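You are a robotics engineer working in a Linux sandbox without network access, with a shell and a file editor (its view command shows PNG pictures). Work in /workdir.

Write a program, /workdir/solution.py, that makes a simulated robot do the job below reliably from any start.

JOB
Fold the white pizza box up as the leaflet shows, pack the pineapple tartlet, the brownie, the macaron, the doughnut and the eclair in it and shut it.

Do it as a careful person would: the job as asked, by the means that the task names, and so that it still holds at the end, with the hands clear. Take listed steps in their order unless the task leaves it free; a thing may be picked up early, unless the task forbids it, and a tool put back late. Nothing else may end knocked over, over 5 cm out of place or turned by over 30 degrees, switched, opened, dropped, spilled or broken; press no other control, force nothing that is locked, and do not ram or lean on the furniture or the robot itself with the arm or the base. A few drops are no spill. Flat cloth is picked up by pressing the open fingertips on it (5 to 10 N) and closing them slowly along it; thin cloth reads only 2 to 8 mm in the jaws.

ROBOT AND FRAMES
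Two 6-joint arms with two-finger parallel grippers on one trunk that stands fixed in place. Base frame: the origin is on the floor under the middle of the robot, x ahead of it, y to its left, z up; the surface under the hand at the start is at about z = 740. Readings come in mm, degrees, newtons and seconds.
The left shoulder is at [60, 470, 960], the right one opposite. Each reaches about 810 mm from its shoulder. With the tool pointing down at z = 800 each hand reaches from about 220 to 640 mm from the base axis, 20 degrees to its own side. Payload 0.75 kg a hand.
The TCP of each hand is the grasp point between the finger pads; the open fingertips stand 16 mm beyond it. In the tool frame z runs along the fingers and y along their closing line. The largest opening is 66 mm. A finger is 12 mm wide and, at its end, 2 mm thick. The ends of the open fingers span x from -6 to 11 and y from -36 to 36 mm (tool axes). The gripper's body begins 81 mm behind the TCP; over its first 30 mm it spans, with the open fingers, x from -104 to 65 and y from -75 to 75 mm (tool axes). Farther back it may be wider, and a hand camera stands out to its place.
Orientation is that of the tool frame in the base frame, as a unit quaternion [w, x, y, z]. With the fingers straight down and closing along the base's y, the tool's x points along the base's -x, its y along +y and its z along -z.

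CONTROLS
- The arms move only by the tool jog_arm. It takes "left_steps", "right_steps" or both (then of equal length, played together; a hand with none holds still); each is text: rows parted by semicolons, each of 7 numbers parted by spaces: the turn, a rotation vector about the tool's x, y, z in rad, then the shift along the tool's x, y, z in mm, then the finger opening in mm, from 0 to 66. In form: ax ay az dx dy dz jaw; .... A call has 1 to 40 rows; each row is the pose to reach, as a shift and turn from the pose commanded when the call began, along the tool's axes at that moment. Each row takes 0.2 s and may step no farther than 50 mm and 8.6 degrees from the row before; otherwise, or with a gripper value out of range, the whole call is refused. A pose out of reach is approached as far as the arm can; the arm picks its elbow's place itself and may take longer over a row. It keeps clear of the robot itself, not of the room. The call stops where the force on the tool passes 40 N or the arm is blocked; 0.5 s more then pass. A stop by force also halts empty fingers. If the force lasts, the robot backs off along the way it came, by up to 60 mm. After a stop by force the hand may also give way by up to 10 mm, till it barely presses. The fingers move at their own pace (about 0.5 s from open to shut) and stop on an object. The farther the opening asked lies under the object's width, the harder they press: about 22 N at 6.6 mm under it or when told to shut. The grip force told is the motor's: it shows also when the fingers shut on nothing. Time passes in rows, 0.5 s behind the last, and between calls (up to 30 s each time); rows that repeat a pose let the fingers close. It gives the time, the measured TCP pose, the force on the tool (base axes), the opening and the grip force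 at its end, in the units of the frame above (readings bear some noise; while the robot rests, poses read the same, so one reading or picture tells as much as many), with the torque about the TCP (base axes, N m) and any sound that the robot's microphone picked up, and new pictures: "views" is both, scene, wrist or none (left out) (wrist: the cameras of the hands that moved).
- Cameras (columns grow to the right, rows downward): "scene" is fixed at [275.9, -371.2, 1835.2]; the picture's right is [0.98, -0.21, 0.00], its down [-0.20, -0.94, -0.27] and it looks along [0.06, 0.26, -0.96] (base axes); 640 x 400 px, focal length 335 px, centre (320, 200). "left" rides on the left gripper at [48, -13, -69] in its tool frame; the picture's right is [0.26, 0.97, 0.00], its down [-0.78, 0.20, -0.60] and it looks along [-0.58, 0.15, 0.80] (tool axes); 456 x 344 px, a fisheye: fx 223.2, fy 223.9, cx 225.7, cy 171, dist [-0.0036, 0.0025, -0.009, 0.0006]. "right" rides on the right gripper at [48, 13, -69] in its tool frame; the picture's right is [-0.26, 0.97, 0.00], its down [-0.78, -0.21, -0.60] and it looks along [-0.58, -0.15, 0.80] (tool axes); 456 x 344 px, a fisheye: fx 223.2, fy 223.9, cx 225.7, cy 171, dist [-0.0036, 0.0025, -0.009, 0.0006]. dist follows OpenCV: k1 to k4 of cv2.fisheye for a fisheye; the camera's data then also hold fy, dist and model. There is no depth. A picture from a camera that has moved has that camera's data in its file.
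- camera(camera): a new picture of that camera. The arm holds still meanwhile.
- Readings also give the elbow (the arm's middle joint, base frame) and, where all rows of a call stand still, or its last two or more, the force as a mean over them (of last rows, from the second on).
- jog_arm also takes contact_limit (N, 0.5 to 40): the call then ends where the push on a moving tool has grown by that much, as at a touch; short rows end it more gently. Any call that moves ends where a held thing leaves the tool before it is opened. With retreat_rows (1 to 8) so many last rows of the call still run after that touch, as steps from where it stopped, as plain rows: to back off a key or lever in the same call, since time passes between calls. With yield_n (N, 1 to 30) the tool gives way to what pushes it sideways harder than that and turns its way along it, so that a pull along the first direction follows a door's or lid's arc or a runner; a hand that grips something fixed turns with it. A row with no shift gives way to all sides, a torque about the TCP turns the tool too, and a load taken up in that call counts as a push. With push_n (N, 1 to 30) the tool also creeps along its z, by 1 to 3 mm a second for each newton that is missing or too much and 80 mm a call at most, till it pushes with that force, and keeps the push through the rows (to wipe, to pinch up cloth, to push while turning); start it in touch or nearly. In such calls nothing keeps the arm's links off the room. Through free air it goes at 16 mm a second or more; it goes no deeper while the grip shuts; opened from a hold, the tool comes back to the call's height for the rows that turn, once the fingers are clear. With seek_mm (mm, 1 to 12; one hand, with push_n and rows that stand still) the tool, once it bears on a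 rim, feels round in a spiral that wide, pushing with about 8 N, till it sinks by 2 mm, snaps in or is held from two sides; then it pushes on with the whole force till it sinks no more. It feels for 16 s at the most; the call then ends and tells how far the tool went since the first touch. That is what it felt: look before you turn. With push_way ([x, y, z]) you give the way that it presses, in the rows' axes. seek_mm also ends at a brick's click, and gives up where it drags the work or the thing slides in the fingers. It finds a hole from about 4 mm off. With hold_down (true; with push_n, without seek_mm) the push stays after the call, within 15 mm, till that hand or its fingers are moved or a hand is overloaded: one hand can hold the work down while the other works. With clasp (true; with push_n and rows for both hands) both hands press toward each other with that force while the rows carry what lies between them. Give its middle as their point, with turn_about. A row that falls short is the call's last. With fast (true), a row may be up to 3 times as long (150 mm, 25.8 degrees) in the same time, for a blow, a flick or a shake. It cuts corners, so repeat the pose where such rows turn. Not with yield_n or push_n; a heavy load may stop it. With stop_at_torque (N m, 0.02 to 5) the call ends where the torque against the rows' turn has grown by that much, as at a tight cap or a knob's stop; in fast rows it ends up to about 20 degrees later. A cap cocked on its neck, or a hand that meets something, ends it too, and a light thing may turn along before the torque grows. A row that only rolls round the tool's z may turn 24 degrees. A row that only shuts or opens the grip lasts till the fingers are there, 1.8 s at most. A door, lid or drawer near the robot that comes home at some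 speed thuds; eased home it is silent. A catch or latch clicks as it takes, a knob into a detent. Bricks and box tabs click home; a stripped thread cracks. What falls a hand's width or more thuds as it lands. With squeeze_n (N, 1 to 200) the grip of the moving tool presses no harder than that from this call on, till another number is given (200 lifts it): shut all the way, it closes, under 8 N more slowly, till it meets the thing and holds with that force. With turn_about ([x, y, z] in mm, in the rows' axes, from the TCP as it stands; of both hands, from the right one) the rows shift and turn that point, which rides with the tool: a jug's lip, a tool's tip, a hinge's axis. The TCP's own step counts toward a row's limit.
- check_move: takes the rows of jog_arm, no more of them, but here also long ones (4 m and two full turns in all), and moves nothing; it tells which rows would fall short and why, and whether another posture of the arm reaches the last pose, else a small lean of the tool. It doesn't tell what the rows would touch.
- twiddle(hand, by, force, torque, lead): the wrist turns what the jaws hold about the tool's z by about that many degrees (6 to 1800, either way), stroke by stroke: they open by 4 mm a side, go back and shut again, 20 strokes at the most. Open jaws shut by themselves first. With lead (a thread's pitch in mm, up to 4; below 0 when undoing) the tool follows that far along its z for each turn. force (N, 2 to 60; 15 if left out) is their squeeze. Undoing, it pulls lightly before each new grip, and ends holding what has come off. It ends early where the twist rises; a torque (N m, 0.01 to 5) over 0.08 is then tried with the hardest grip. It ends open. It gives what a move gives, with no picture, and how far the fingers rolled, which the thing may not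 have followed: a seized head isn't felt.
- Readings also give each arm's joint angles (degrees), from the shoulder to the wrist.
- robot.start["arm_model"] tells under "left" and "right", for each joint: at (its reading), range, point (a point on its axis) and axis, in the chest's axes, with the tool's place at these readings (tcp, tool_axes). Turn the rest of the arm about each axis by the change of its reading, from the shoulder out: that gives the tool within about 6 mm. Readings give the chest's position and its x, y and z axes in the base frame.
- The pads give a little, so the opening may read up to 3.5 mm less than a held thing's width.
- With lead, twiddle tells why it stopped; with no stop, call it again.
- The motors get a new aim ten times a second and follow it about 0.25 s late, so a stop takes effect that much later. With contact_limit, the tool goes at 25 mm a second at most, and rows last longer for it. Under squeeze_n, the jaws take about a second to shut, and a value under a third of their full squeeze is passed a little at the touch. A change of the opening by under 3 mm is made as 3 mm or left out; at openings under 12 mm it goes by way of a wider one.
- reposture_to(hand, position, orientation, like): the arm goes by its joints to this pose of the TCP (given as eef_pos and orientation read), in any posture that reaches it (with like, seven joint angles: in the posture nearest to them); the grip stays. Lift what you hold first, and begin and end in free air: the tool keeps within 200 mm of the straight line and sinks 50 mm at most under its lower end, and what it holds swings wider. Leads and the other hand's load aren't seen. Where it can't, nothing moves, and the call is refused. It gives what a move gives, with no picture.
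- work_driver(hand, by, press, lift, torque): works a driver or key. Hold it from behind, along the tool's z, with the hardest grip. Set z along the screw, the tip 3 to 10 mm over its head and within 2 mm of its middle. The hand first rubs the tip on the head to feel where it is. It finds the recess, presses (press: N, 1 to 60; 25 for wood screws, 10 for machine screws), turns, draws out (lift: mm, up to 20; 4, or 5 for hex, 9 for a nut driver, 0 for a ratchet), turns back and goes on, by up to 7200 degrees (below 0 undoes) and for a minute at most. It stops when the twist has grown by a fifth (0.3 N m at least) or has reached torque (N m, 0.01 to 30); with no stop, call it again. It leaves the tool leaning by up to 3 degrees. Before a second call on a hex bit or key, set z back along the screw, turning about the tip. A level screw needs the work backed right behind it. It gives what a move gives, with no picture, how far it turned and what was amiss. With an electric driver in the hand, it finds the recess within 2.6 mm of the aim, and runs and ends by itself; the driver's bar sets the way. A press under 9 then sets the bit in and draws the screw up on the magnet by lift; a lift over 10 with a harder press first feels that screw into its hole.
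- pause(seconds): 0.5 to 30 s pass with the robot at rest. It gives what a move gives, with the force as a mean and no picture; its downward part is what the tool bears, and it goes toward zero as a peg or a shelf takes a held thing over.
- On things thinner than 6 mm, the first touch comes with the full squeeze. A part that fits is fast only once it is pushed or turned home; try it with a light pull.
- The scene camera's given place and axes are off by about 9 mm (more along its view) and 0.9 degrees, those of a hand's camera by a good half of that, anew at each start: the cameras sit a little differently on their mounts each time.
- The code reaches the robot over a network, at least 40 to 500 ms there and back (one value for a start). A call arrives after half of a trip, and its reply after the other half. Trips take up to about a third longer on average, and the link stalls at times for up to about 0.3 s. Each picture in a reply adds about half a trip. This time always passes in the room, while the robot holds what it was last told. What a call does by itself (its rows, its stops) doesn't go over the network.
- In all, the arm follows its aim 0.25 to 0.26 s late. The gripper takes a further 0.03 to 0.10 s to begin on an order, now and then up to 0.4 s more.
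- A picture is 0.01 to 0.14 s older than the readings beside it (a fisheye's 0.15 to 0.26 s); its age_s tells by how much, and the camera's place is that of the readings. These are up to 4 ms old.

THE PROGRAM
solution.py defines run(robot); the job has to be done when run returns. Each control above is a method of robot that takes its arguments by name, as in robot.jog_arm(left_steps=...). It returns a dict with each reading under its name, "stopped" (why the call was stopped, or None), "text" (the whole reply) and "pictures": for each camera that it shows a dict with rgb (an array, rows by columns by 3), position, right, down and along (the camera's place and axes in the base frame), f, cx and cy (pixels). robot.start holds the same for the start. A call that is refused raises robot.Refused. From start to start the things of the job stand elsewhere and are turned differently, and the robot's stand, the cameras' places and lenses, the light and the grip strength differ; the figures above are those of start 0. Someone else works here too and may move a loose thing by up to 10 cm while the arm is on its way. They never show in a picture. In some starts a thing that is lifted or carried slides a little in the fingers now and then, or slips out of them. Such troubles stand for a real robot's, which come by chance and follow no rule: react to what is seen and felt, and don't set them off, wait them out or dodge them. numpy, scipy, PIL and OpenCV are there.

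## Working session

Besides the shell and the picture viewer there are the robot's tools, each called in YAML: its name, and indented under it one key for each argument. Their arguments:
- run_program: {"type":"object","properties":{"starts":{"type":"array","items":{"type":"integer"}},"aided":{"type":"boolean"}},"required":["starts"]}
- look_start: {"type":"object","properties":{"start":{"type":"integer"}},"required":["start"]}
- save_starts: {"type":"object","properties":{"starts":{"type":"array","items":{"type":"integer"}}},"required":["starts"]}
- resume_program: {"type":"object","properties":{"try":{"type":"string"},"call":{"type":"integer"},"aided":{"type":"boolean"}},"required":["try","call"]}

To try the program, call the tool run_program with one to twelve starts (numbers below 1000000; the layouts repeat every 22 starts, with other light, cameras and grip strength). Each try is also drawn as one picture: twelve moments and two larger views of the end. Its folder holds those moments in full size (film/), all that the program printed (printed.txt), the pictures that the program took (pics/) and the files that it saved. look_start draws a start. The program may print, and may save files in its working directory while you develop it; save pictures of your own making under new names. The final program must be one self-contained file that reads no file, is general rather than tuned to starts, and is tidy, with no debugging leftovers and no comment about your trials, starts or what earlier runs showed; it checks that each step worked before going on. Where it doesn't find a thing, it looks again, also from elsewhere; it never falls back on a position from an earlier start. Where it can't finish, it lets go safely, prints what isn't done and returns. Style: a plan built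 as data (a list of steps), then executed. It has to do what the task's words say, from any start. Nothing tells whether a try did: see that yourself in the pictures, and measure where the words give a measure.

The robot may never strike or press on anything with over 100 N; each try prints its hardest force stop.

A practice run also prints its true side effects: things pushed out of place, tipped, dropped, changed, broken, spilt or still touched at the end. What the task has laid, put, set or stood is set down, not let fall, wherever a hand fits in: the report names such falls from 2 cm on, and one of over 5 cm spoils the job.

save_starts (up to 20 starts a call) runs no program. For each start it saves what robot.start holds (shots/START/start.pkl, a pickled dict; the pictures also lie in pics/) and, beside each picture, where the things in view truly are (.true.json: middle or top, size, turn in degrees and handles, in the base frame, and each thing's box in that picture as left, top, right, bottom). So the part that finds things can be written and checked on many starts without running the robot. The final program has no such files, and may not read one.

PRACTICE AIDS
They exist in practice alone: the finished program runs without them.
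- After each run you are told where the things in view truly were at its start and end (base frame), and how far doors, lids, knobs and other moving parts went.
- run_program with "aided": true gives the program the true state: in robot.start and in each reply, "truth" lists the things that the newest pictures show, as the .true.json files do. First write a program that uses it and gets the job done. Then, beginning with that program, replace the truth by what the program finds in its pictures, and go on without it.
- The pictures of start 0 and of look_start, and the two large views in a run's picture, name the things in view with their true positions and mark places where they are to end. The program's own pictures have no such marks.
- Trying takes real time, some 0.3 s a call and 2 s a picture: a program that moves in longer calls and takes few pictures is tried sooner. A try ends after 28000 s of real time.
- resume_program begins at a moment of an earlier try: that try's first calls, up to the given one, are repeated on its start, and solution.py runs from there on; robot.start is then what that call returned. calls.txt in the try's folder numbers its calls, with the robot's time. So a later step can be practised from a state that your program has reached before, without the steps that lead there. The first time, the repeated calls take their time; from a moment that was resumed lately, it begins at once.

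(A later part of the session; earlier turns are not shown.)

```bash
cd /workdir && cat core/f_folding.py
```

```text
'## Finding and placing the box'
VIEWPOINTS=[{'left':Way((342,90,850),aimed(-50,25),66),'right':Way((342,-360,850),aimed(40,10),66)},
            {'left':Way((442,60,830),aimed(-60,30,80),40),'right':Way((452,-270,830),aimed(60,25,-80),40)},
            {'left':Way((352,30,820),aimed(-40,10,-30),66),'right':Way((352,-290,820),aimed(50,5,20),66)}]
def find_box(rig):
    """Finds the flat blank, and learns the errors of both arms by looking at it from several places."""
    world,sightings,mounted=rig.world,0,set(); world.expect_pose([*WORK_MIDDLE,0],20,5)
    for arm in rig.arms.values(): arm.sync()
    for ways in (None,*VIEWPOINTS):
        if ways: rig.move({side:[way.but(free=True,rest=2)] for side,way in ways.items()})
        shots=[rig.shot(side) for side in HANDS]
        mounted|={shot.camera for shot in shots if world.see_fingers(shot,rig.arms[shot.camera].width)}
        sightings+=bool(world.find(shots) if sightings else world.search(shots[not ways:]+[rig.shot('scene')],160,50))
    if sightings<3: raise Trouble('the box is not to be seen')
    if len(mounted)<2: raise Trouble('the fingers are not to be seen')
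def slide_flat(rig):
    """Drags the blank to its place with the fingertips of both hands."""
    def pressing(side,pose,**more):
        point=rig.at(*spots[side],CARD,pose); out=point-SHOULDER[side]
        return Way(point,aimed(bearing(out),np.clip((length(out[:2])-470)/5,0,42)),14,**more)
    def dragging(side):
        pull=unit(pressing(side,rig.place).at-pressing(side,start).at)*5-8*UP
        return [pressing(side,start+(rig.place-start)*part,force=pull,speed=50) for part in np.linspace(.1,1,10)]
    spots={'left':(0,135 if rig.world.angles['front']<10 else 40),'right':(0,-200)}
    for side,arm in rig.arms.items():
        rig.release(arm); arm.travel(pressing(side,rig.world.pose).up(72,jaw=WIDEST))
    rig.look(*HANDS); start=rig.world.pose.copy()
    rig.move({side:[pressing(side,start).up(20),pressing(side,start,speed=40),pressing(side,start,force=-8*UP,rest=1)] for side in HANDS})
    rig.world.expect_pose(rig.place,12,3); rig.move({side:dragging(side) for side in HANDS})
    rig.move({side:[arm.here,arm.here.up(72,jaw=WIDEST,rest=2)] for side,arm in rig.arms.items()})
ASTRIDE_FRONT=ry(-12)@aimed(-90,0,-90)
def slide_formed(rig):
    """Takes the box to its place by its front wall."""
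    arm,grip=rig.left,(0,103.2,17); rig.park(rig.right); rig.release(arm)
    arm.travel(rig.way(grip,ASTRIDE_FRONT,WIDEST).up(70)); rig.look(*HANDS); way=rig.way(grip,ASTRIDE_FRONT,32)
    arm.go(way.up(50),way.but(speed=60)); arm.go(way.but(jaw=10,pinch=True,rest=4),squeeze_n=15)
    rig.world.expect_pose(rig.place,6,3); way=rig.way(grip,ASTRIDE_FRONT,32)
    arm.go(way.but(jaw=10,pinch=True,speed=70,rest=1)); arm.go(way.but(rest=2),way.up(50),way.up(70,jaw=WIDEST,rest=2),squeeze_n=200)
def bring_to(rig,place):
    """Sees to it that the box stands at the place."""
    rig.place=place
    for _ in range(4):
        if length(rig.world.pose[:2]-place[:2])<9 and abs(rig.world.pose[2]-place[2])<4: return
        (slide_flat if place is FOLDING_PLACE else slide_formed)(rig)
        if not rig.world.find([rig.shot(side) for side in HANDS]): raise Trouble('the box is not to be seen')
    raise Trouble('the box does not come to its place')
def on_panel(rig,name,spot,**angles):
    """A point of a panel, in the box's frame, were the hinges at these angles."""
    R,shift=frames(rig.world.pose,{**rig.world.angles,**angles})[name]
    return rig.local(R@spot+shift)
def touching(rig,arm,name,angles,spot,R,jaw=0.,finger=0,off=0.,push=0.,force=(0,0,0),**more):
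    """The waypoint that lays a fingertip on a spot of a panel's outer face, were the hinges at these angles."""
    axes,shift=frames(rig.world.pose,{**rig.world.angles,**angles})[name]; inward=axes[:,2]
    way=Way(axes@[*spot,0]+shift,rig.axes@R,jaw,finger,force+inward*push,**more)
    way.R=arm.eased(way.plus(-inward*(off+8))).R
    points=np.vstack([solid.points@A.T+at for solid,A,at in finger_solids(way,(finger,) if finger else (1,-1))])
    points=(points-shift)@axes; way.at-=inward*(CARD/2+off+points[outside(name,points)<1,2].max())
    return way
'## Folding flaps that lie flat'
BASE_BY_LEFT=Hold('left',(0,84,CARD+1),aimed(-75,28,-90),15)
BASE_BY_RIGHT=Hold('right',(0,-42,CARD+1),aimed(90,23,90),19)
BACK_BY_LEFT=Hold('left',(0,-125,CARD+1),ry(-10)@aimed(-90,35,-90),18)
class Flap:
    """A flap, and how a hand works on it: at which station of its crease, and turned how.

    Lengths go outward from the crease and up from the table. most_lean is how far the hand can lean back there.
    """
    def __init__(s,name,side,station,heading,height,roll,tilt=0,most_lean=50):
        s.name,s.side,s.station,s.heading=name,side,station,heading
        s.height,s.roll,s.tilt,s.most_lean=height,roll,tilt,most_lean; s.inner=-np.sign(roll)
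        s.pull,s.down=(8,18) if heading else (5,23)
    def way(s,rig,out,up,lean,jaw,finger,inward=0.,down=0.,**more):
        A=rig.axes@rz(s.heading)
        return Way(rig.at(*s.station,up)+A[:,0]*out,A@ry(-lean)@rx(s.tilt)@aimed(0,0,s.roll),jaw,finger,A@[-inward,0,-down],**more)
    def over(s,rig):
        angle=rig.world.angles[s.name]
        return s.way(rig,-8,CARD+max(25,10+s.height*sin(angle)),-3,WIDEST,s.inner,rest=2)
    def approach(s,rig):
        rig.arms[s.side].travel(s.over(rig)); rig.look(s.side)
    def stroke(s,rig):
        """Pins the card down with one fingertip, nips the edge with the other and leans back. Tells if it held."""
        def pinning(lean,jaw,inward=0.,down=s.down,**more): return s.way(rig,-9,CARD+1.8*max(0,sin(lean)),lean,jaw,s.inner,inward,down,**more)
        arm,angle=rig.arms[s.side],max(0,rig.world.angles[s.name]); span=9+s.height*cos(angle); wide=min(WIDEST,span+12)
        first=bearing([span,min(0,s.height*sin(angle)-CARD-.5)])
        leans=np.r_[np.linspace(first,0,5)[1:],1.5:min(s.most_lean,31):2.5] if angle<4 else np.linspace(2,s.most_lean,13)
        arm.go(pinning(first,wide,down=0).up(5),pinning(first,wide,down=0,speed=25),pinning(first,span+4,down=5,rest=1),pinning(first,span+4,down=18))
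        arm.go(pinning(first,span-1,4,pinch=True,rest=3),squeeze_n=9)
        rig.world.expect(12,**{s.name:max(angle,sprung(leans[-1]+angle+6))}); rig.world.loosen(5,1.5)
        if arm.width>span-18: arm.go(*[pinning(lean,arm.width-1,s.pull,pinch=True) for lean in leans])
        else: leans=[5]
        held=arm.width>span-12
        arm.go(pinning(leans[-1],min(WIDEST,arm.width+20),down=14),pinning(leans[-1]*.6,wide,down=8),pinning(5,wide,down=0).up(4),s.over(rig),squeeze_n=200)
        return held
    def behind(s,rig,angle,push=0.,down=0.,off=0.,**more):
        """The outer finger behind the flap at this angle: its pad on the edge at first, later its tip on the face."""
        edge=np.array([s.height*cos(angle)+CARD/2*sin(angle),s.height*sin(angle)+CARD/2*(1-cos(angle))])
        slope=max(81.4,angle); deep=min(13,(edge[1]-1)/sin(slope)) if angle<90 else 13
        out,up=edge[0]-deep*cos(slope)+off,edge[1]-deep*sin(slope)+.8
        return s.way(rig,out,up,-3,45,-s.inner,push*sin(angle),down-push*cos(angle),**more)
    def push_over(s,rig,top):
        """Lifts the flap by strokes until a finger fits behind it, and pushes it over to the angle top."""
        arm=rig.arms[s.side]; s.approach(rig)
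        for _ in range(5):
            if rig.world.angles[s.name]>28: break
            s.stroke(rig); rig.look(s.side)
        else: raise Trouble('the flap does not rise')
        start=min(rig.world.angles[s.name],95); rig.world.expect(25,**{s.name:65}); rig.world.loosen(3,1)
        rising=[s.behind(rig,angle,min(3,(angle-start)*.3),speed=60) for angle in np.linspace(start,100,9)]
        sinking=[s.behind(rig,angle,3,speed=60) for angle in np.arange(115,top-5,15)]
        arm.go(s.behind(rig,start,off=9).up(25),s.behind(rig,start,off=9,speed=60),*rising,*sinking,s.behind(rig,top,3,6*(top>170),speed=40,rest=5))
def fold_wall(rig,flap):
    """Bends a side wall so far over, against its own ears, that it stays upright."""
    def resting(wall,ear): return {flap.name:wall,'frontEar'+flap.name[-1]:ear,'backEar'+flap.name[-1]:ear}
    arm,world=rig.arms[flap.side],rig.world; bring_to(rig,FOLDING_PLACE); rig.hold(BASE_BY_LEFT); flap.push_over(rig,138)
    world.expect(14,**resting(80,-25))
    for force in (0,13,18,22,22,22,24,24):
        if force: arm.go(flap.behind(rig,bent+1,force*.5,force*.55,rest=8))
        u,_,z=rig.local(arm.here.at); bent=bearing([abs(u)-HALF_WIDTH,z-CARD/2])+1.5
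        if bent>157: break
    inside=flap.way(rig,flap.height*.28,flap.height*.72,-3,45,flap.inner,speed=60)
    clear=flap.way(rig,-6,flap.height*.75,-3,45,flap.inner)
    arm.go(*[flap.behind(rig,angle) for angle in np.linspace(bent,85,6)],inside,clear,clear.up(40,jaw=WIDEST,rest=2))
    world.expect(6,**resting(82,-37)); rig.look(*HANDS,otherwise=[resting(68,-8)])
    if world.angles[flap.name]<76: raise Trouble('the wall springs back too far')
def fold_lid_flap(rig,flap,top):
    """Bends a wing or the lip of the lid over to the angle top, from which it springs back to where it is wanted."""
    bring_to(rig,PACKING_PLACE); rig.hold(BACK_BY_LEFT); flap.push_over(rig,top); rest=sprung(top-3)
    clear=flap.behind(rig,rest-8,off=3)
    rig.arms[flap.side].go(*[flap.behind(rig,angle) for angle in np.linspace(top,rest,5)[1:]],clear,clear.up(40,rest=2))
    rig.world.expect(4,**{flap.name:rest}); rig.look(flap.side,otherwise=[{flap.name:35}])
'## Folding the ears and the front wall'
class Corner:
    """A corner of the box, and the hand that works astride of its side wall and ear, tilted along the wall."""
    def __init__(s,ear,tilt=28):
        s.ear,s.wall,s.tilt=ear,PANELS[ear].parent,tilt; s.across,s.along=np.sign(PANELS[ear].pivot[:2]).astype(int)
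        s.side,s.hold=('left',BASE_BY_RIGHT) if s.along>0 else ('right',BASE_BY_LEFT); s.outer=s.across*s.along
    def axes(s,inward=0.): return ry(-s.across*inward)@aimed(-s.along*90,s.tilt)
def lean_wall(rig,corner,goal):
    """Pushes a side wall to the angle goal. Within the play of its crease, from 83 to 93 degrees, it stays so."""
    def astride(angle,face=0,**more):
        u=corner.across*(HALF_WIDTH+38*cos(angle)+face*CARD/2)
        return rig.way((u,corner.along*50,CARD/2+38*sin(angle)),corner.axes(),40,face*corner.outer,**more)
    arm,start,rest=rig.arms[corner.side],rig.world.angles[corner.wall],np.clip(goal,83,92)
    bring_to(rig,FOLDING_PLACE); rig.hold(corner.hold); arm.travel(astride(start).up(38))
    arm.go(astride(start),astride(goal,np.sign(goal-rest),speed=50,rest=2),astride(rest),astride(rest).up(45,rest=2))
    rig.world.expect(3,**{corner.wall:rest}); rig.look(arm.side)
def fold_ear(rig,corner):
    """Pushes an ear round with one finger, low down and far out, so that its wall does not lean in and jam it."""
    def behind(angle,**more):
        height,reach=np.interp(angle,[-30,10,60,130],[20,13,12,20]),np.interp(angle,[60,130],[46,42])
        spot=(corner.across*(HALF_WIDTH+height),corner.along*(103.3+reach))
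        angles={corner.ear:angle,corner.wall:upright+np.interp(angle,[100,150],[0,-3])}
        R=corner.axes(np.interp(angle,[-30,0,60,130],[1,-4,-4,18]))
        return touching(rig,arm,corner.ear,angles,spot,R,np.interp(angle,[60,120],[60,14]),corner.outer,**more)
    arm,world,top=rig.arms[corner.side],rig.world,168.
    if world.angles[corner.wall]>88 and world.angles[corner.ear]<45: lean_wall(rig,corner,68)
    bring_to(rig,FOLDING_PLACE); rig.hold(corner.hold); upright=np.clip(world.angles[corner.wall],80,92)
    arm.travel(behind(min(world.angles[corner.ear],88),off=12).up(60,rest=2)); rig.look(arm.side)
    start,rest=min(world.angles[corner.ear],88),sprung(top)-3; first=behind(start,off=12,speed=80)
    pushing=[behind(angle,push=1.5,speed=60) for angle in np.linspace(start,top,13)]
    leaving=[behind(angle,off=off) for angle,off in zip(np.linspace(top,rest,5)[1:],(0,2,5,10))]
    world.expect(35,**{corner.ear:40}); world.expect(5,**{corner.wall:upright})
    arm.go(first.up(50),first,*pushing,pushing[-1].but(rest=4)); arm.go(*leaving,leaving[-1].up(60,jaw=50,rest=2))
    world.expect(5,**{corner.ear:90}); rig.look(arm.side,otherwise=[{corner.ear:angle} for angle in (-40,10,55)])
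INNER_WALL=Flap('inner','left',(22,INNER_CREASE),90,48.7,90,-14,30)
def raise_front(rig):
    """Lifts the edge of the inner wall, gets a finger under it and takes the whole front up by it."""
    def under(angle,curl=1.,**more):
        angles=dict(front=angle,top=min(9,.6*angle)*curl,inner=lifted+min(22-lifted,angle)*curl)
        spot=(0,INNER_END-np.interp(angle,[0,8,28],[2.6,4.6,22]))
        return touching(rig,arm,'inner',angles,spot,aimed(-90,35,-90),34,1,**more)
    arm,world,lifted=rig.left,rig.world,5.5; bring_to(rig,FOLDING_PLACE); rig.hold(BASE_BY_RIGHT); INNER_WALL.approach(rig)
    if not any(INNER_WALL.stroke(rig) for _ in range(3)): raise Trouble('the edge of the inner wall slips away')
    world.expect(2,inner=lifted,top=1); rig.look('left')
    arm.go(*arm.route(under(0,off=3).back(22)),under(0,off=3,force=-1.5*UP,speed=40)); world.expect(20,front=30)
    arm.go(*[under(angle,push=1,speed=60) for angle in np.linspace(0,88,17)])
    arm.go(under(75,.7),under(60,.4,off=2),under(45,0,off=5),under(42,0,off=5).back(40,rest=2))
    world.expect(5,front=42); world.expect(3,top=2,inner=8); rig.look('left',otherwise=[dict(front=0)])
def roll_front(rig):
    """Stands the front wall up between the fingers and rolls the inner wall over the ears."""
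    def astride(front,roll,off,push=0.,**more):
        angles=dict(front=front,top=roll/2,inner=roll/2); height=np.interp(roll,[60,90,135],[35,30,25])
        span=on_panel(rig,'inner',(0,199,-CARD/2),**angles)-on_panel(rig,'front',(0,HALF_DEPTH+height,-CARD/2-off),**angles)
        R=ry(-np.interp(roll,[90,150],[0,12]))@aimed(-90,np.clip(bearing([-span[1],span[2]]),6,50),-90)
        return touching(rig,arm,'inner',angles,(0,199),R,min(52,length(span)-2),-1,push=push,**{'speed':40,**more})
    arm,world=rig.left,rig.world; front,roll=world.angles['front'],world.angles['top']+world.angles['inner']
    path=[(55,20,8),(70,28,8),(85,36,8),(88,60,5,1),(88,80,4,2),(88,100,3,4),(89,120,2,6),(89,140,1,6)]
    ready=astride(front,roll,10); world.expect(15,front=60,top=25,inner=25)
    arm.go(*arm.route(ready.plus(rig.axes@[0,45,30])),ready.plus(rig.axes@[0,25,0]),ready.but(speed=60))
    arm.go(*[astride(max(front,a),max(roll,b),*rest) for a,b,*rest in path])
TUCKED,SPRUNG_OUT=dict(front=90,top=87,inner=92),dict(front=51,top=55,inner=55)
def tuck_front(rig):
    """Rolls the inner wall down and rocks it in a pinch: up to ease its tabs over the base, down to push them home."""
    def outer(v,z,jaw,tilt,**more): return rig.way((0,v,z),ry(-12)@aimed(-90,tilt,-90),jaw,1,**more)
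    arm,world=rig.left,rig.world; bring_to(rig,FOLDING_PLACE); rig.hold(BASE_BY_RIGHT)
    if world.angles['top']+world.angles['inner']<140: roll_front(rig)
    else: arm.go(*arm.route(outer(114,60,44,3)))
    world.expect(4,**SPRUNG_OUT); world.otherwise=[TUCKED,dict(front=55,top=35,inner=35)]
    arm.go(outer(111,23,40,3,speed=40),outer(111,12,44,4,force=-2*UP,speed=40,rest=1))
    arm.go(*[outer(109,12,jaw,tilt,force=-2*UP,rest=1) for jaw,tilt in ((32,4),(22,0),(17,-5))])
    for _ in range(8):
        if rig.clicks<2: arm.go(*[outer(108.5,12,10,tilt,pinch=True,rest=2) for tilt in (-6,7,-6)],outer(110,12,20,-6,rest=1))
    clear=outer(118,17,30,0); arm.go(clear,clear.up(55))
    if rig.clicks>=2:
        world.expect(2,**TUCKED); world.otherwise=[]; seat=rig.way((0,101.5,RIM),aimed(-90,10,-90))
        arm.go(seat.up(15),seat.but(speed=40),seat.but(force=-14*UP,rest=1),seat,seat.up(20))
    rig.park(arm); rig.look(*HANDS)
    if rig.clicks<2: raise Trouble('the tabs have not clicked home')
    world.expect(1,**{name:91 for name in HINGES if name.startswith(('side','frontEar'))})
'## The lid'
MIDDLE_BY_LEFT=Hold('left',(0,35,CARD+1),aimed(-90,15,-90),18)
RIM_BY_LEFT=Hold('left',(0,103,RIM),aimed(-90,22,-90),15)
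def lift_lid(rig):
    """Swings the lid up by a wing, so far that it stays off the table."""
    def on_wing(back,lid,jaw=3,pinch=True,**more):
        point=on_panel(rig,'wingN',(-LID_HALF_WIDTH-26,-290,0),back=back,lid=lid,wingN=101)
        return rig.way(point,rx(-.43*(back+lid))@ry(8-back/10)@aimed(180,0,-90),jaw,pinch=pinch,**more)
    arm,world=rig.right,rig.world; bring_to(rig,PACKING_PLACE); rig.hold(MIDDLE_BY_LEFT); start=max(0,world.angles['back'])
    arm.travel(on_wing(start,0,WIDEST,False).up(45,rest=2)); rig.look('right')
    arm.go(on_wing(start,0,46,False,speed=50)); arm.go(on_wing(start,0,rest=6),squeeze_n=12); world.expect(7,back=8)
    if arm.width<.5: raise Trouble('the wing is not between the fingers')
    arm.go(*[on_wing(back,back*.2) for back in np.linspace(start+5,67,8)],slips=0)
    arm.go(*[on_wing(back,back*.1) for back in (50,35,20)],slips=0); clear=on_wing(20,0,40,False,rest=2)
    arm.go(clear,clear.back(50,rest=2),squeeze_n=200); world.expect(5,back=14); world.expect(3,lid=0)
    rig.park(arm); rig.look(*HANDS,otherwise=[dict(back=0)])
def behind_lid(rig,back,lid,near=False,**more):
    """The right fingertips on the lid's outside: the nearer to its hinge, the farther it has come."""
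    spot=(0,LID_END+(178 if near else np.interp(back+lid,[5,30,45,105,155],[5,12,14,60,130])))
    return touching(rig,rig.right,'lid',dict(back=back,lid=lid),spot,aimed(90,60 if near else 48,90),**more)
def push_lid(rig,path,near=False):
    """Gets behind the lid with the right hand, and pushes it through those angles of the path that lie ahead."""
    back,lid=rig.world.angles['back'],rig.world.angles['lid']; ready=behind_lid(rig,back,lid,near,off=min(9,back/3))
    rig.right.go(*rig.right.route(ready.plus(rig.axes@[0,-55,10])),ready.but(speed=50))
    rig.world.expect(15,back=max(back,35)); rig.world.expect(4+path[-1][1]/3,lid=max(lid,path[-1][1]/2))
    rig.right.go(ready,*[behind_lid(rig,max(a,back),max(b,lid),near) for a,b in path if a>back+3 or b>lid+3])
BACK_WALL_UP=((20,2),(35,4),(45,6),(60,8),(75,11),(91,15))
def raise_back(rig):
    """Pushes the back wall upright by the lid, and lets both down to where they rest."""
    bring_to(rig,PACKING_PLACE); rig.hold(MIDDLE_BY_LEFT); push_lid(rig,BACK_WALL_UP); clear=behind_lid(rig,22,2,off=6)
    rig.right.go(*[behind_lid(rig,back,4) for back in (75,60,45,33)],clear,clear.plus(rig.axes@[0,-55,10]))
    rig.world.expect(4,back=24); rig.world.expect(3,lid=4); rig.park(rig.right); rig.look(*HANDS,otherwise=[dict(back=10,lid=0)])
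def astride_lip(rig,lid,lip,back=87,push=0.,**more):
    """One fingertip on the lid and the other on its lip."""
    spots=(('lid',28),('lip',np.interp(lid,[82,87],[-21,-12])))
    upper,lower=(on_panel(rig,name,(0,LID_END+v,-CARD/2),back=back,lid=lid,lip=lip) for name,v in spots); span=upper-lower
    return rig.way(upper,aimed(-90,bearing([-span[1],span[2]]),-90),length(span),-1,rig.axes@[0,-push,0],**more)
LID_RESTS=[dict(back=back,lid=lid,lip=lip) for back,lid,lip in ((24,4,70),(35,17,70),(47,31,70),(37,48,65),(52,52,65),(52,52,40),(70,58,65),(84,66,70),(86,82,88),(89,92,87))]
def swing_lid_over(rig):
    """The right hand brings the lid over the box. A lid that is bent already is pushed near its hinge at first."""
    left,lid,front=rig.left,rig.world.angles['lid'],rig.way((0,111.5,35),aimed(-90,50,-90),speed=40)
    if lid<35: rig.hold(RIM_BY_LEFT)
    else: left.travel(front.plus(rig.axes@[0,45,20],speed=120)); left.go(front)
    rig.world.otherwise=LID_RESTS; push_lid(rig,BACK_WALL_UP+((92,25),(92,35)),lid>=35)
    if lid>=35: rig.right.go(behind_lid(rig,91,lid+4,speed=50))
    rig.release(left); left.go(left.way.plus(rig.axes@[0,25,15]),rig.way((0,170,150),aimed(-90,20,-90),45))
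    rig.right.go(*[behind_lid(rig,91,max(lid+4,angle),speed=60) for angle in (45,55,62)])
    return max(lid+4,62)
def shut_lid(rig):
    """The left hand takes the lid over and tucks its lip in, while the right one keeps the box from sliding back."""
    left,right,world=rig.left,rig.right,rig.world
    if world.angles['back']+world.angles['lid']<115: bring_to(rig,PACKING_PLACE)
    lip=min(world.angles['lip']-18,66); lid=min(swing_lid_over(rig),80)
    ready=astride_lip(rig,lid-2,lip,90); stop=rig.way((0,-111.5,38),aimed(90,48,90),speed=30,rest=2)
    left.go(ready.plus(rig.axes@[0,25,35]),ready.up(10),ready.but(speed=50),astride_lip(rig,max(lid,68),lip,speed=50))
    right.go(right.way.back(14),stop.plus(rig.axes@[0,-10,70],speed=120),stop.plus(rig.axes@[0,-22,10],speed=120),stop)
    path=((68,70,0),(69,95,2),(70,112,3),(72,124,3),(78,124,3),(82,124,3),(85,114,3),(87,104,2))
    left.go(*[astride_lip(rig,max(lid,a),b,push=push,speed=40) for a,b,push in path])
    opened=left.way.but(jaw=46,force=(0,0,0),R=rig.axes@aimed(-90,10,-90)); pressing=rig.way((0,68,RIM),aimed(-90,3,-90),46,-1,speed=40)
    left.go(opened,pressing,pressing.but(force=-6*UP,rest=3))
    left.go(pressing,pressing.up(30),pressing.plus(rig.axes@[0,60,110],speed=120)); right.go(stop.plus(rig.axes@[0,-40,0],speed=120))
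    world.expect(2,**LID_RESTS[-1])
    if not rig.survey(): raise Trouble('the box is not to be seen')
```

```bash
cd /workdir && cat core/e_motion.py core/h_plan.py core/d_world.py
```

```text
'## Moving the arms'
ROW_TIME,MOST_ROWS,WIDEST=.2,40,66.
class Way:
    """A waypoint: at is the place of one fingertip (finger 1 or -1) or of the point between both (0).

    The hand exerts force there. With pinch the jaws are told to shut, and jaw is the width they should meet. rest
    counts rows of standing still. A free waypoint is reached by the joints, any other along a straight line.
    """
    def __init__(s,at,R,jaw=0.,finger=0,force=(0,0,0),pinch=False,speed=120.,rest=0,free=False):
        s.at,s.R,s.force=np.array(at,float),R,np.array(force,float)
        s.jaw,s.finger,s.pinch=jaw,finger,pinch
        s.speed,s.rest,s.free=speed,rest,free
    def but(s,**changes): return Way(**{**vars(s),'rest':0,'free':False,**changes})
    def plus(s,shift,**changes): return s.but(at=s.at+shift,**changes)
    def up(s,mm,**changes): return s.plus(UP*mm,**changes)
    def back(s,mm,**changes): return s.plus(-s.R[:,2]*mm,**changes)
    @property
    def tip(s):
        """From the TCP to the fingertip."""
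        return s.R@[3.,s.finger*(s.jaw/2+.5),15.6]
    @property
    def tcp(s): return s.at-s.tip
def blend(a,b,part):
    at,jaw,finger,force=(p+(q-p)*part for p,q in zip((a.at,a.jaw,a.finger,a.force),(b.at,b.jaw,b.finger,b.force)))
    return Way(at,a.R@rotmat(rotvec(a.R.T@b.R)*part),jaw,finger,force,b.pinch)
Row=namedtuple('Row','way goal aim')
class Arm:
    """One arm. A row's goal is the joint readings wanted; its aim lies so far beyond that the force results."""
    def __init__(s,rig,side):
        s.rig,s.side,s.world=rig,side,rig.world; s.read(rig.reply)
        s.command,s.trend,s.holding=s.q,np.zeros(6),None; s.slack,s.unsure=False,True
        s.row=Row(s.way_at(s.q,s.width,0),s.q,s.q)
    def read(s,reply): s.q,s.width=joint_readings(s.side,reply),reply[s.side+'_width']
    def way_at(s,q,jaw,finger,**more):
        way=Way(*s.world.tool(s.side,q),jaw,finger,**more)
        return way.plus(way.tip)
    @property
    def way(s):
        """The waypoint at which the hand was last told to be."""
        last=s.row.way
        return s.way_at(s.row.goal,last.jaw,last.finger,force=last.force,pinch=last.pinch)
    @property
    def here(s):
        """Where the hand is."""
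        return s.way_at(s.q,s.width,s.row.way.finger)
    def halt(s):
        s.row=Row(s.row.way.but(jaw=s.width,force=(0,0,0)),s.q,s.q); s.slack,s.holding=False,None
    def joints(s,way):
        """The joint readings for a waypoint, or None if it is out of reach."""
        q=s.world.readings(s.side,way.tcp,way.R)
        return q if q is not None and ((q>JOINT_RANGES[:,0])&(q<JOINT_RANGES[:,1])).all() else None
    def eased(s,way):
        """The waypoint, leaned about its fingertip as little as the arm's reach demands."""
        axis=np.cross(unit((way.at-SHOULDER[s.side])*[1,1,0]),UP)
        for lean in np.radians(np.arange(0,55,.5)):
            leaned=way.but(R=rotmat(axis*lean)@way.R,rest=way.rest,free=way.free); q=s.world.readings(s.side,leaned.tcp,leaned.R)
            if q is not None and q[2]>JOINT_RANGES[2,0]+2 and q[1]<JOINT_RANGES[1,1]-1: return leaned
        return way
    def leg(s,start,end,count):
        """So many rows from the row start to the waypoint end."""
        rows,last=[],s.joints(end)
        for part in np.arange(1,count+1)/count:
            way=blend(start.way,end,part)
            q=None if last is None else start.goal+(last-start.goal)*part if end.free else s.joints(way)
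            if q is None: raise Trouble(f'the {s.side} hand cannot reach {end.at.round()}')
            wrench=np.r_[way.force,np.cross(way.tip,way.force)]/1000
            rows.append(Row(way,q,q+jacobian(s.side,q).T@wrench/JOINT_STIFFNESS))
        return rows
    def rows_needed(s,start,end):
        a=start.way
        count=max(length(end.at-a.at)/end.speed/ROW_TIME,length(end.force-a.force)/2,abs(end.jaw-a.jaw)/25,1)
        while True:
            count=int(np.ceil(count)); poses=[forward(s.side,row.goal) for row in [start]+s.leg(start,end,count)]
            stride=max(max(length(p-q)/26,turn_between(A,B)/6.6) for (p,A),(q,B) in zip(poses,poses[1:]))
            if stride<=1: return count
            count*=stride
    def text(s,rows):
        """The rows as jog_arm takes them, with the joints' sag and friction made up for."""
        origin,axes=tcp,R=forward(s.side,s.command); lines=[]
        for row in rows:
            step=row.aim-s.row.aim; s.trend,s.row=np.where(np.abs(step)>.02,np.sign(step),s.trend),row
            sag,trail=joint_play(s.side,row.goal); wanted=row.aim-sag+trail*s.trend; far,turned=forward(s.side,wanted)
            s.command=s.command+(wanted-s.command)/max(length(far-tcp)/48,turn_between(R,turned)/8.3,1)
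            tcp,R=forward(s.side,s.command); jaw=0 if row.way.pinch else np.clip(row.way.jaw,0,WIDEST)
            lines.append(' '.join(f'{x:.5f}' for x in (*rotvec(axes.T@R),*(tcp-origin)@axes,jaw)))
        return '; '.join(lines)
    def sync(s):
        """Makes the commanded pose a known one."""
        command=s.q-joint_play(s.side,s.q)[0]; tcp,R=forward(s.side,command); x,y,z,w=Rotation.from_matrix(R).as_quat().tolist()
        s.halt(); s.rig.take(s.rig.robot.reposture_to(hand=s.side,position=tcp.tolist(),orientation=[w,x,y,z])); s.command,s.unsure=command,False
    def go(s,*ways,**options): return s.rig.move({s.side:ways},**options)
    def clearance(s,way,solids,most):
        return gap(finger_solids(way)+palm_solids(way),solids,most)
    def route(s,goal):
        """Waypoints up, across and down to the goal, clear of the box on the way across."""
        start,goal=s.way.but(force=(0,0,0),pinch=False),s.eased(goal); box=box_solids(s.world.pose,s.world.angles)
        for height in TABLE+np.array([72,100,130,165,200,240,280]):
            first,last=(s.eased(w.up(max(0,height-min(w.tcp[2]+w.but(finger=k).tip[2] for k in (-1,1))))) for w in (start,goal))
            last=last.but(force=(0,0,0),speed=160.,free=True); rows=s.leg(Row(first,s.joints(first) if s.joints(first) is not None else s.q,None),last,9)
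            if all(s.clearance(s.way_at(row.goal,row.way.jaw,0),box,12)>=12 for row in rows): break
        return [first,last,goal.but(rest=goal.rest)]
    def travel(s,goal):
        """Goes to a waypoint in free air, and makes sure of the commanded pose there if a stop has blurred it."""
        s.go(*s.route(goal))
        if s.unsure: s.sync(); s.go(goal.up(8),goal)
FOLDING_PLACE,PACKING_PLACE=np.array([412.,-88,0]),np.array([415.,12,0])
LOOKOUTS={'left':((-20,215,135),aimed(-90,5)),'right':((0,-280,135),aimed(90,5))}
Hold=namedtuple('Hold','side at R force')
class Rig:
    """The robot with what it knows. place is where the box is being worked on."""
    def __init__(s,robot):
        s.robot,s.reply,s.world=robot,robot.start,World(robot.start); s.place=FOLDING_PLACE
        s.clicks,s.stock=0,Stock(s)
        s.arms={side:Arm(s,side) for side in HANDS}; s.left,s.right=s.arms.values()
    def take(s,reply):
        s.reply=reply; s.clicks+=sum(line.count('click') for line in reply['text'].splitlines() if 'heard' in line)
        for arm in s.arms.values(): arm.read(reply)
    @property
    def axes(s): return rz(s.world.pose[2])
    def at(s,u,v,z,pose=None):
        """A point of the box's frame in the base frame."""
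        x,y,turn=s.world.pose if pose is None else pose
        return rz(turn)@[u,v,z]+[x,y,TABLE]
    def local(s,point): return (point-s.at(0,0,0))@s.axes
    def way(s,at,R,*more,**named):
        """A waypoint given in the box's frame."""
        return Way(s.at(*at),s.axes@R,*more,**named)
    def rows(s,paths):
        """The rows of the hands for their waypoints, which they reach together."""
        rows={side:[s.arms[side].row._replace(way=s.arms[side].way)] for side in paths}
        for ways in zip(*paths.values()):
            ends={side:s.arms[side].eased(way) for side,way in zip(paths,ways)}
            count=max(s.arms[side].rows_needed(rows[side][-1],end) for side,end in ends.items())
            for side,end in ends.items():
                rows[side]+=s.arms[side].leg(rows[side][-1],end,count); rows[side]+=rows[side][-1:]*max(way.rest for way in ways)
        return {side:them[1:] for side,them in rows.items()}
    def move(s,paths,slips=6,**options):
        """Moves the hands along their waypoints, going on so many times when card slips off a finger."""
        rows=s.rows(paths); total,done=max(map(len,rows.values())),0
        while done<total:
            for side,arm in s.arms.items():
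                if arm.slack: rows.setdefault(side,[arm.row]*total)
                arm.slack=False
            steps={side+'_steps':s.arms[side].text(them[done:done+MOST_ROWS]) for side,them in rows.items()}
            s.take(s.robot.jog_arm(views='none',**steps,**options)); stopped=s.reply['stopped']
            if not stopped and 'out of reach' not in s.reply['text']:
                done+=MOST_ROWS
                continue
            for side,arm in s.arms.items():
                if stopped or side in rows: arm.command=arm.q-.45*joint_play(side,arm.q)[0]; arm.slack=arm.unsure=True
            if not (slips and stopped and 'left the tool' in stopped):
                for side in paths: s.arms[side].halt()
                raise Stopped(stopped or 'a row fell short')
            slips-=1; done+=int(re.search(r'row (\d+)',stopped)[1])-1
    def shot(s,camera):
        picture=Picture(s.robot.camera(camera=camera)['pictures'][camera])
        return Shot(camera,picture,s.arms[camera].q if camera in HANDS else None)
    def look(s,*cameras,otherwise=()):
        """Looks how the box stands, and makes sure that it has not been moved."""
        before=s.world.pose.copy(); s.world.loosen(2,.6); s.world.otherwise=[*s.world.otherwise,*otherwise]
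        if not s.world.find([s.shot(camera) for camera in cameras]): raise Trouble('the box is not to be seen')
        if length(s.world.pose[:2]-before[:2])>20 or abs(s.world.pose[2]-before[2])>8: raise Trouble('the box has moved')
    def release(s,arm):
        """Ends a hold, or any other force of the hand."""
        arm.holding=None
        if arm.way.force.any(): arm.go(arm.way.but(force=(0,0,0)))
    def park(s,*arms):
        """Takes the hands to their lookouts, high enough to be clear of the box."""
        for arm in arms:
            at,R=LOOKOUTS[arm.side]; way=Way(s.at(*at,s.place),R,WIDEST); box=box_solids(s.world.pose,s.world.angles)
            while arm.clearance(way,box,20)<20: way=way.up(20)
            s.release(arm)
            if length(arm.way.at-way.at)>5: arm.travel(way)
    def hold(s,hold):
        """Presses the box down with one hand, the other being out of the way."""
        arm=s.arms[hold.side]
        if arm.holding is not hold:
            s.park(s.left if arm is s.right else s.right); s.release(arm)
            arm.travel(s.way(hold.at,hold.R,WIDEST).up(70)); s.look(*HANDS); spot=s.way(hold.at,hold.R)
            arm.go(spot.up(70),spot.up(8),spot.but(speed=40),spot.but(force=-UP*hold.force)); arm.holding=hold
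    def survey(s):
        """Finds the box anew from both lookouts and the scene camera."""
        s.park(s.left,s.right); s.world.loosen(6,2)
        return s.world.find([s.shot(camera) for camera in (*HANDS,'scene')])
    def let_go(s):
        """Backs both hands out of wherever they are."""
        for arm in s.arms.values():
            s.release(arm); way=arm.here.but(jaw=min(WIDEST,arm.width+14*arm.way.pinch))
            arm.go(way.but(rest=2),way.back(55),squeeze_n=200)
'## The plan'
class Step(NamedTuple):
    """act(rig, *arguments) does the step and check(rig) tells if it holds. Up to a final step, none is done again."""
    what:str
    act:Callable
    arguments:tuple
    check:Callable
    final:bool=False
def bent(**least): return lambda rig:all(rig.world.angles[name]>angle for name,angle in least.items())
def packed(*pastries): return lambda rig:all(pastry in rig.stock.packed for pastry in pastries)
WALL_F=Flap('sideF','right',(HALF_WIDTH,-60),0,51.2,-90,10)
WALL_N=Flap('sideN','right',(-HALF_WIDTH,-60),180,51.2,-90,-10)
WING_N=Flap('wingN','right',(-LID_HALF_WIDTH,-235),180,43.8,-90)
WING_F=Flap('wingF','right',(LID_HALF_WIDTH,-295),0,43.8,-90,most_lean=45)
LIP=Flap('lip','right',(0,LID_END),-90,43.7,-90)
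BACK_N,BACK_F,FRONT_N,FRONT_F=Corner('backEarN'),Corner('backEarF'),Corner('frontEarN'),Corner('frontEarF',35)
PLAN=[Step('find the box',find_box,(),bent()),
      Step('fold up the far side wall',fold_wall,(WALL_F,),bent(sideF=65)),
      Step('fold up the near side wall',fold_wall,(WALL_N,),bent(sideN=65)),
      Step('fold in the near back ear',fold_ear,(BACK_N,),bent(backEarN=72)),
      Step('fold in the far back ear',fold_ear,(BACK_F,),bent(backEarF=72)),
      Step('fold in the near front ear',fold_ear,(FRONT_N,),bent(frontEarN=72)),
      Step('straighten the near side wall',lean_wall,(FRONT_N,96),bent(sideN=78)),
      Step('fold in the far front ear',fold_ear,(FRONT_F,),bent(frontEarF=72)),
      Step('straighten the far side wall',lean_wall,(FRONT_F,96),bent(sideF=78)),
      Step('fold up the front wall',raise_front,(),bent(front=25)),
      Step('roll the inner wall over until its tabs click',tuck_front,(),bent(front=80,top=65,inner=75),final=True),
      Step('fold the near wing of the lid',fold_lid_flap,(WING_N,176),bent(wingN=80)),
      Step('fold the far wing of the lid',fold_lid_flap,(WING_F,176),bent(wingF=80)),
      Step('fold the lip of the lid',fold_lid_flap,(LIP,138),bent(lip=52)),
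      Step('lift the lid off the table',lift_lid,(),bent(back=6)),
      Step('fold up the back wall with the lid',raise_back,(),bent(back=16),final=True),
      Step('find the pastries',find_pastries,PASTRIES,bent()),
      *[Step(f'pack the {pastry.name}',pack,(pastry,),packed(pastry)) for pastry in PASTRIES],
      Step('look over the packed box',look_over,(),packed(*PASTRIES)),
      Step('shut the lid',shut_lid,(),bent(back=82,lid=84))]
MOST_TRIES=4
def recover(rig):
    """Lets go, and looks at everything anew from the lookouts."""
    for _ in range(3):
        try:
            rig.let_go()
            if rig.survey(): return
        except (Trouble,rig.robot.Refused): continue
def attempt(rig,step):
    """Does one step, and tells whether it has worked."""
    try:
        step.act(rig,*step.arguments)
    except (Trouble,rig.robot.Refused) as trouble:
        print(f'Trouble with "{step.what}": {trouble}'); recover(rig)
        return False
    return step.check(rig)
def run(robot):
    rig,steps,tries,done=Rig(robot),PLAN,Counter(),set()
    while True:
        open_steps=[step for step in steps if step not in done or not step.check(rig)]
        if not open_steps or tries[open_steps[0]]>=MOST_TRIES: break
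        step=open_steps[0]; tries[step]+=1; done.discard(step)
        if attempt(rig,step):
            done.add(step)
            if step.final: steps=steps[steps.index(step)+1:]
    if open_steps:
        recover(rig); print('Not done: '+'; '.join(step.what for step in open_steps))
    else: print('The box is folded, packed and shut.')
'## What is known'
Shot=namedtuple('Shot','camera picture q')
class World:
    """The errors of the arms and cameras, and the state of the box, as one mean x with its covariance P.

    An arm has six joint offsets, a shift of its foot, and a shift and a turn of its camera on the hand.
    otherwise lists other angles at which hinges may have ended up since the box was last seen.
    """
    PARTS={'left':np.arange(15),'right':np.arange(15,30),'scene':np.arange(30,36)}
    BOX=np.arange(36,39+len(HINGES))
    def __init__(s,start):
        arm=[1,.7,.7,2.5,2.5,2.5]+[4,4,3]+[7,6,9,.5,.5,.5]
        s.P=np.diag(np.array(arm+arm+[8,8,14,.7,.7,.7]+[20,20,5]+[.3]*len(HINGES))**2.); s.x=np.zeros(len(s.P))
        s.mounts,s.otherwise={},[]
        for side in HANDS:
            picture=Picture(start['pictures'][side]); tcp,R=forward(side,joint_readings(side,start))
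            s.mounts[side]=(R.T@(picture.eye-tcp),R.T@picture.R)
    @property
    def pose(s): return s.x[s.BOX[:3]]
    @property
    def angles(s): return dict(zip(HINGES,s.x[s.BOX[3:]]))
    def reset(s,i,value,spread):
        s.x[i]=value; s.P[i,:]=s.P[:,i]=0; s.P[i,i]=spread**2
    def expect(s,spread,**angles):
        for name,angle in angles.items(): s.reset(s.BOX[3+HINGES.index(name)],angle,spread)
    def expect_pose(s,pose,mm,degrees):
        for i,value,spread in zip(s.BOX,pose,(mm,mm,degrees)): s.reset(i,value,spread)
    def loosen(s,mm,degrees):
        s.P[s.BOX[:3],s.BOX[:3]]+=np.square([mm,mm,degrees])
    def tool(s,side,q,x=None):
        """Where the tool truly is at these readings."""
        errors=(s.x if x is None else x)[s.PARTS[side]]; tcp,R=forward(side,q+errors[:6])
        return tcp+errors[6:9],R
    def readings(s,side,tcp,R):
        """The joint readings at which the tool is truly there, or None."""
        errors=s.x[s.PARTS[side]]; q=inverse(side,tcp-errors[6:9],R)
        return None if q is None else q-errors[:6]
    def view(s,shot,x=None):
        """The shot's picture with the camera where it truly was."""
        errors=(s.x if x is None else x)[s.PARTS[shot.camera]]
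        if shot.camera=='scene': return shot.picture.moved(errors)
        tcp,R=s.tool(shot.camera,shot.q,x); on_hand=shot.picture.placed(*s.mounts[shot.camera]).moved(errors[9:])
        return on_hand.placed(tcp+R@on_hand.eye,R@on_hand.R)
    def learn(s,A,before,change,after):
        """Takes in that A x has moved by change, and that its covariance went from before to after."""
        K=s.P@A.T@np.linalg.inv(before); P=s.P-K@(before-after)@K.T
        s.x,s.P=s.x+K@change,(P+P.T)/2
    def see_fingers(s,shot,width):
        """Finds where the camera sits on the hand from the outline of the fingers, and tells if it has."""
        def outline(mount):
            project=picture.moved(mount).project; pixels=project(points)
            normal=unit((project(points+.1*tangents)-pixels)[:,::-1]*[1,-1])
            return pixels,normal*np.sign(((pixels-project(inside))*normal).sum(1))[:,None]
        picture=shot.picture.placed(*s.mounts[shot.camera]); grey=np.float32(picture.rgb).mean(2); dark=.45*np.percentile(grey,90)
        index=s.PARTS[shot.camera][9:]; before=s.P[np.ix_(index,index)]; information=np.linalg.inv(before)
        points,tangents,inside=finger_marks(width); aside=np.arange(-21,22,1.5); shifts=block(aside,aside,np.arange(-39,40,3))@picture.R.T
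        pixels,normal=picture.project(points-shifts[:,None]),outline(np.zeros(6))[1]
        within,without=sample(grey,pixels-3*normal),sample(grey,pixels+3*normal)
        mount=np.r_[shifts[(np.tanh((without-within)/30)*(within<dark)).sum(1).argmax()],0,0,0]
        for reach in (6,4,2):
            pixels,normal=outline(mount)
            across=np.arange(-reach-4,reach+4.01,.25); profile=sample(grey,pixels[:,None]+normal[:,None]*across[:,None])
            rise=ndimage.gaussian_filter1d(profile,3,axis=1,order=1)[:,16:-16]*(profile[:,4:-28]<dark)
            offset,change=across[16:-16][rise.argmax(1)],np.zeros(6)
            J=np.array([((outline(mount+.02*e)[0]-pixels)*normal).sum(1)/.02 for e in np.eye(6)]).T
            for sigma in np.geomspace(reach,max(reach/5,.5),5):
                found=(rise.max(1)>2)/(1+((offset-J@change)/sigma)**2)**2; weight=found/max(sigma,1.)**2
                H=J.T@(J*weight[:,None])+information
                change=np.linalg.solve(H,J.T@(weight*offset)-information@(mount-s.x[index]))
            mount=mount+change
        if found.mean()>.6: s.learn(np.eye(len(s.x))[index],before,mount-s.x[index],np.linalg.inv(H))
        return found.mean()>.6
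    def fit(s,shots):
        """The best fit of the box to the shots, and the arguments with which learn takes it in."""
        pictures=[s.view(shot) for shot in shots]; first=6*len(shots)
        A=np.zeros((first+len(s.BOX),len(s.x))); A[first:,s.BOX]=np.eye(len(s.BOX))
        for k,(shot,picture) in enumerate(zip(shots,pictures)):
            for i in s.PARTS[shot.camera]:
                other=s.view(shot,s.x+.05*np.eye(len(s.x))[i])
                A[6*k:6*k+6,i]=np.r_[other.eye-picture.eye,np.degrees(rotvec(other.R@picture.R.T))]/.05
        before=A@s.P@A.T+np.diag(np.square(([.6]*3+[.15]*3)*len(shots)+[.01]*len(s.BOX)))
        expected=np.r_[np.zeros(first),s.x[s.BOX]]; fit=adjust(pictures,expected,before)
        return fit,fit and (A,before,fit.y-expected,fit.covariance)
    def see(s,shots):
        """Brings the knowledge in line with the shots."""
        start,tried=(s.x,s.P),[]
        for angles in ({},*s.otherwise):
            s.x,s.P=start[0].copy(),start[1].copy(); s.expect(9.,**angles); fit,lesson=s.fit(shots)
            if fit and fit.share>.5: tried.append((fit.merit-4*bool(angles),s.x,s.P,lesson,fit))
        if not tried:
            s.x,s.P=start
            return None
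        _,s.x,s.P,lesson,fit=max(tried,key=lambda t:t[0]); s.learn(*lesson)
        return fit
    def search(s,shots,span,swing):
        """Like see, for a box that may be anywhere within span and swing."""
        start,pictures=(s.x.copy(),s.P.copy()),[s.view(shot) for shot in shots]
        rough=search(pictures,s.pose,s.angles,span,swing)
        s.expect_pose(search(pictures,rough,s.angles,25,5),12,4); fit=s.see(shots)
        if not fit: s.x,s.P=start
        return fit
    def find(s,shots):
        """Sees the box where it is expected or, if that fits poorly, wherever else it fits much better."""
        start=s.x.copy(),s.P.copy(); fit=s.see(shots)
        if not fit or fit.share<.7:
            near=s.x,s.P; s.x,s.P=start; elsewhere=s.search(shots,120,35)
            if elsewhere and elsewhere.merit>(fit.merit if fit else 10)+15: fit=elsewhere
            else: s.x,s.P=near
        if fit: s.otherwise=[]
        return fit
```

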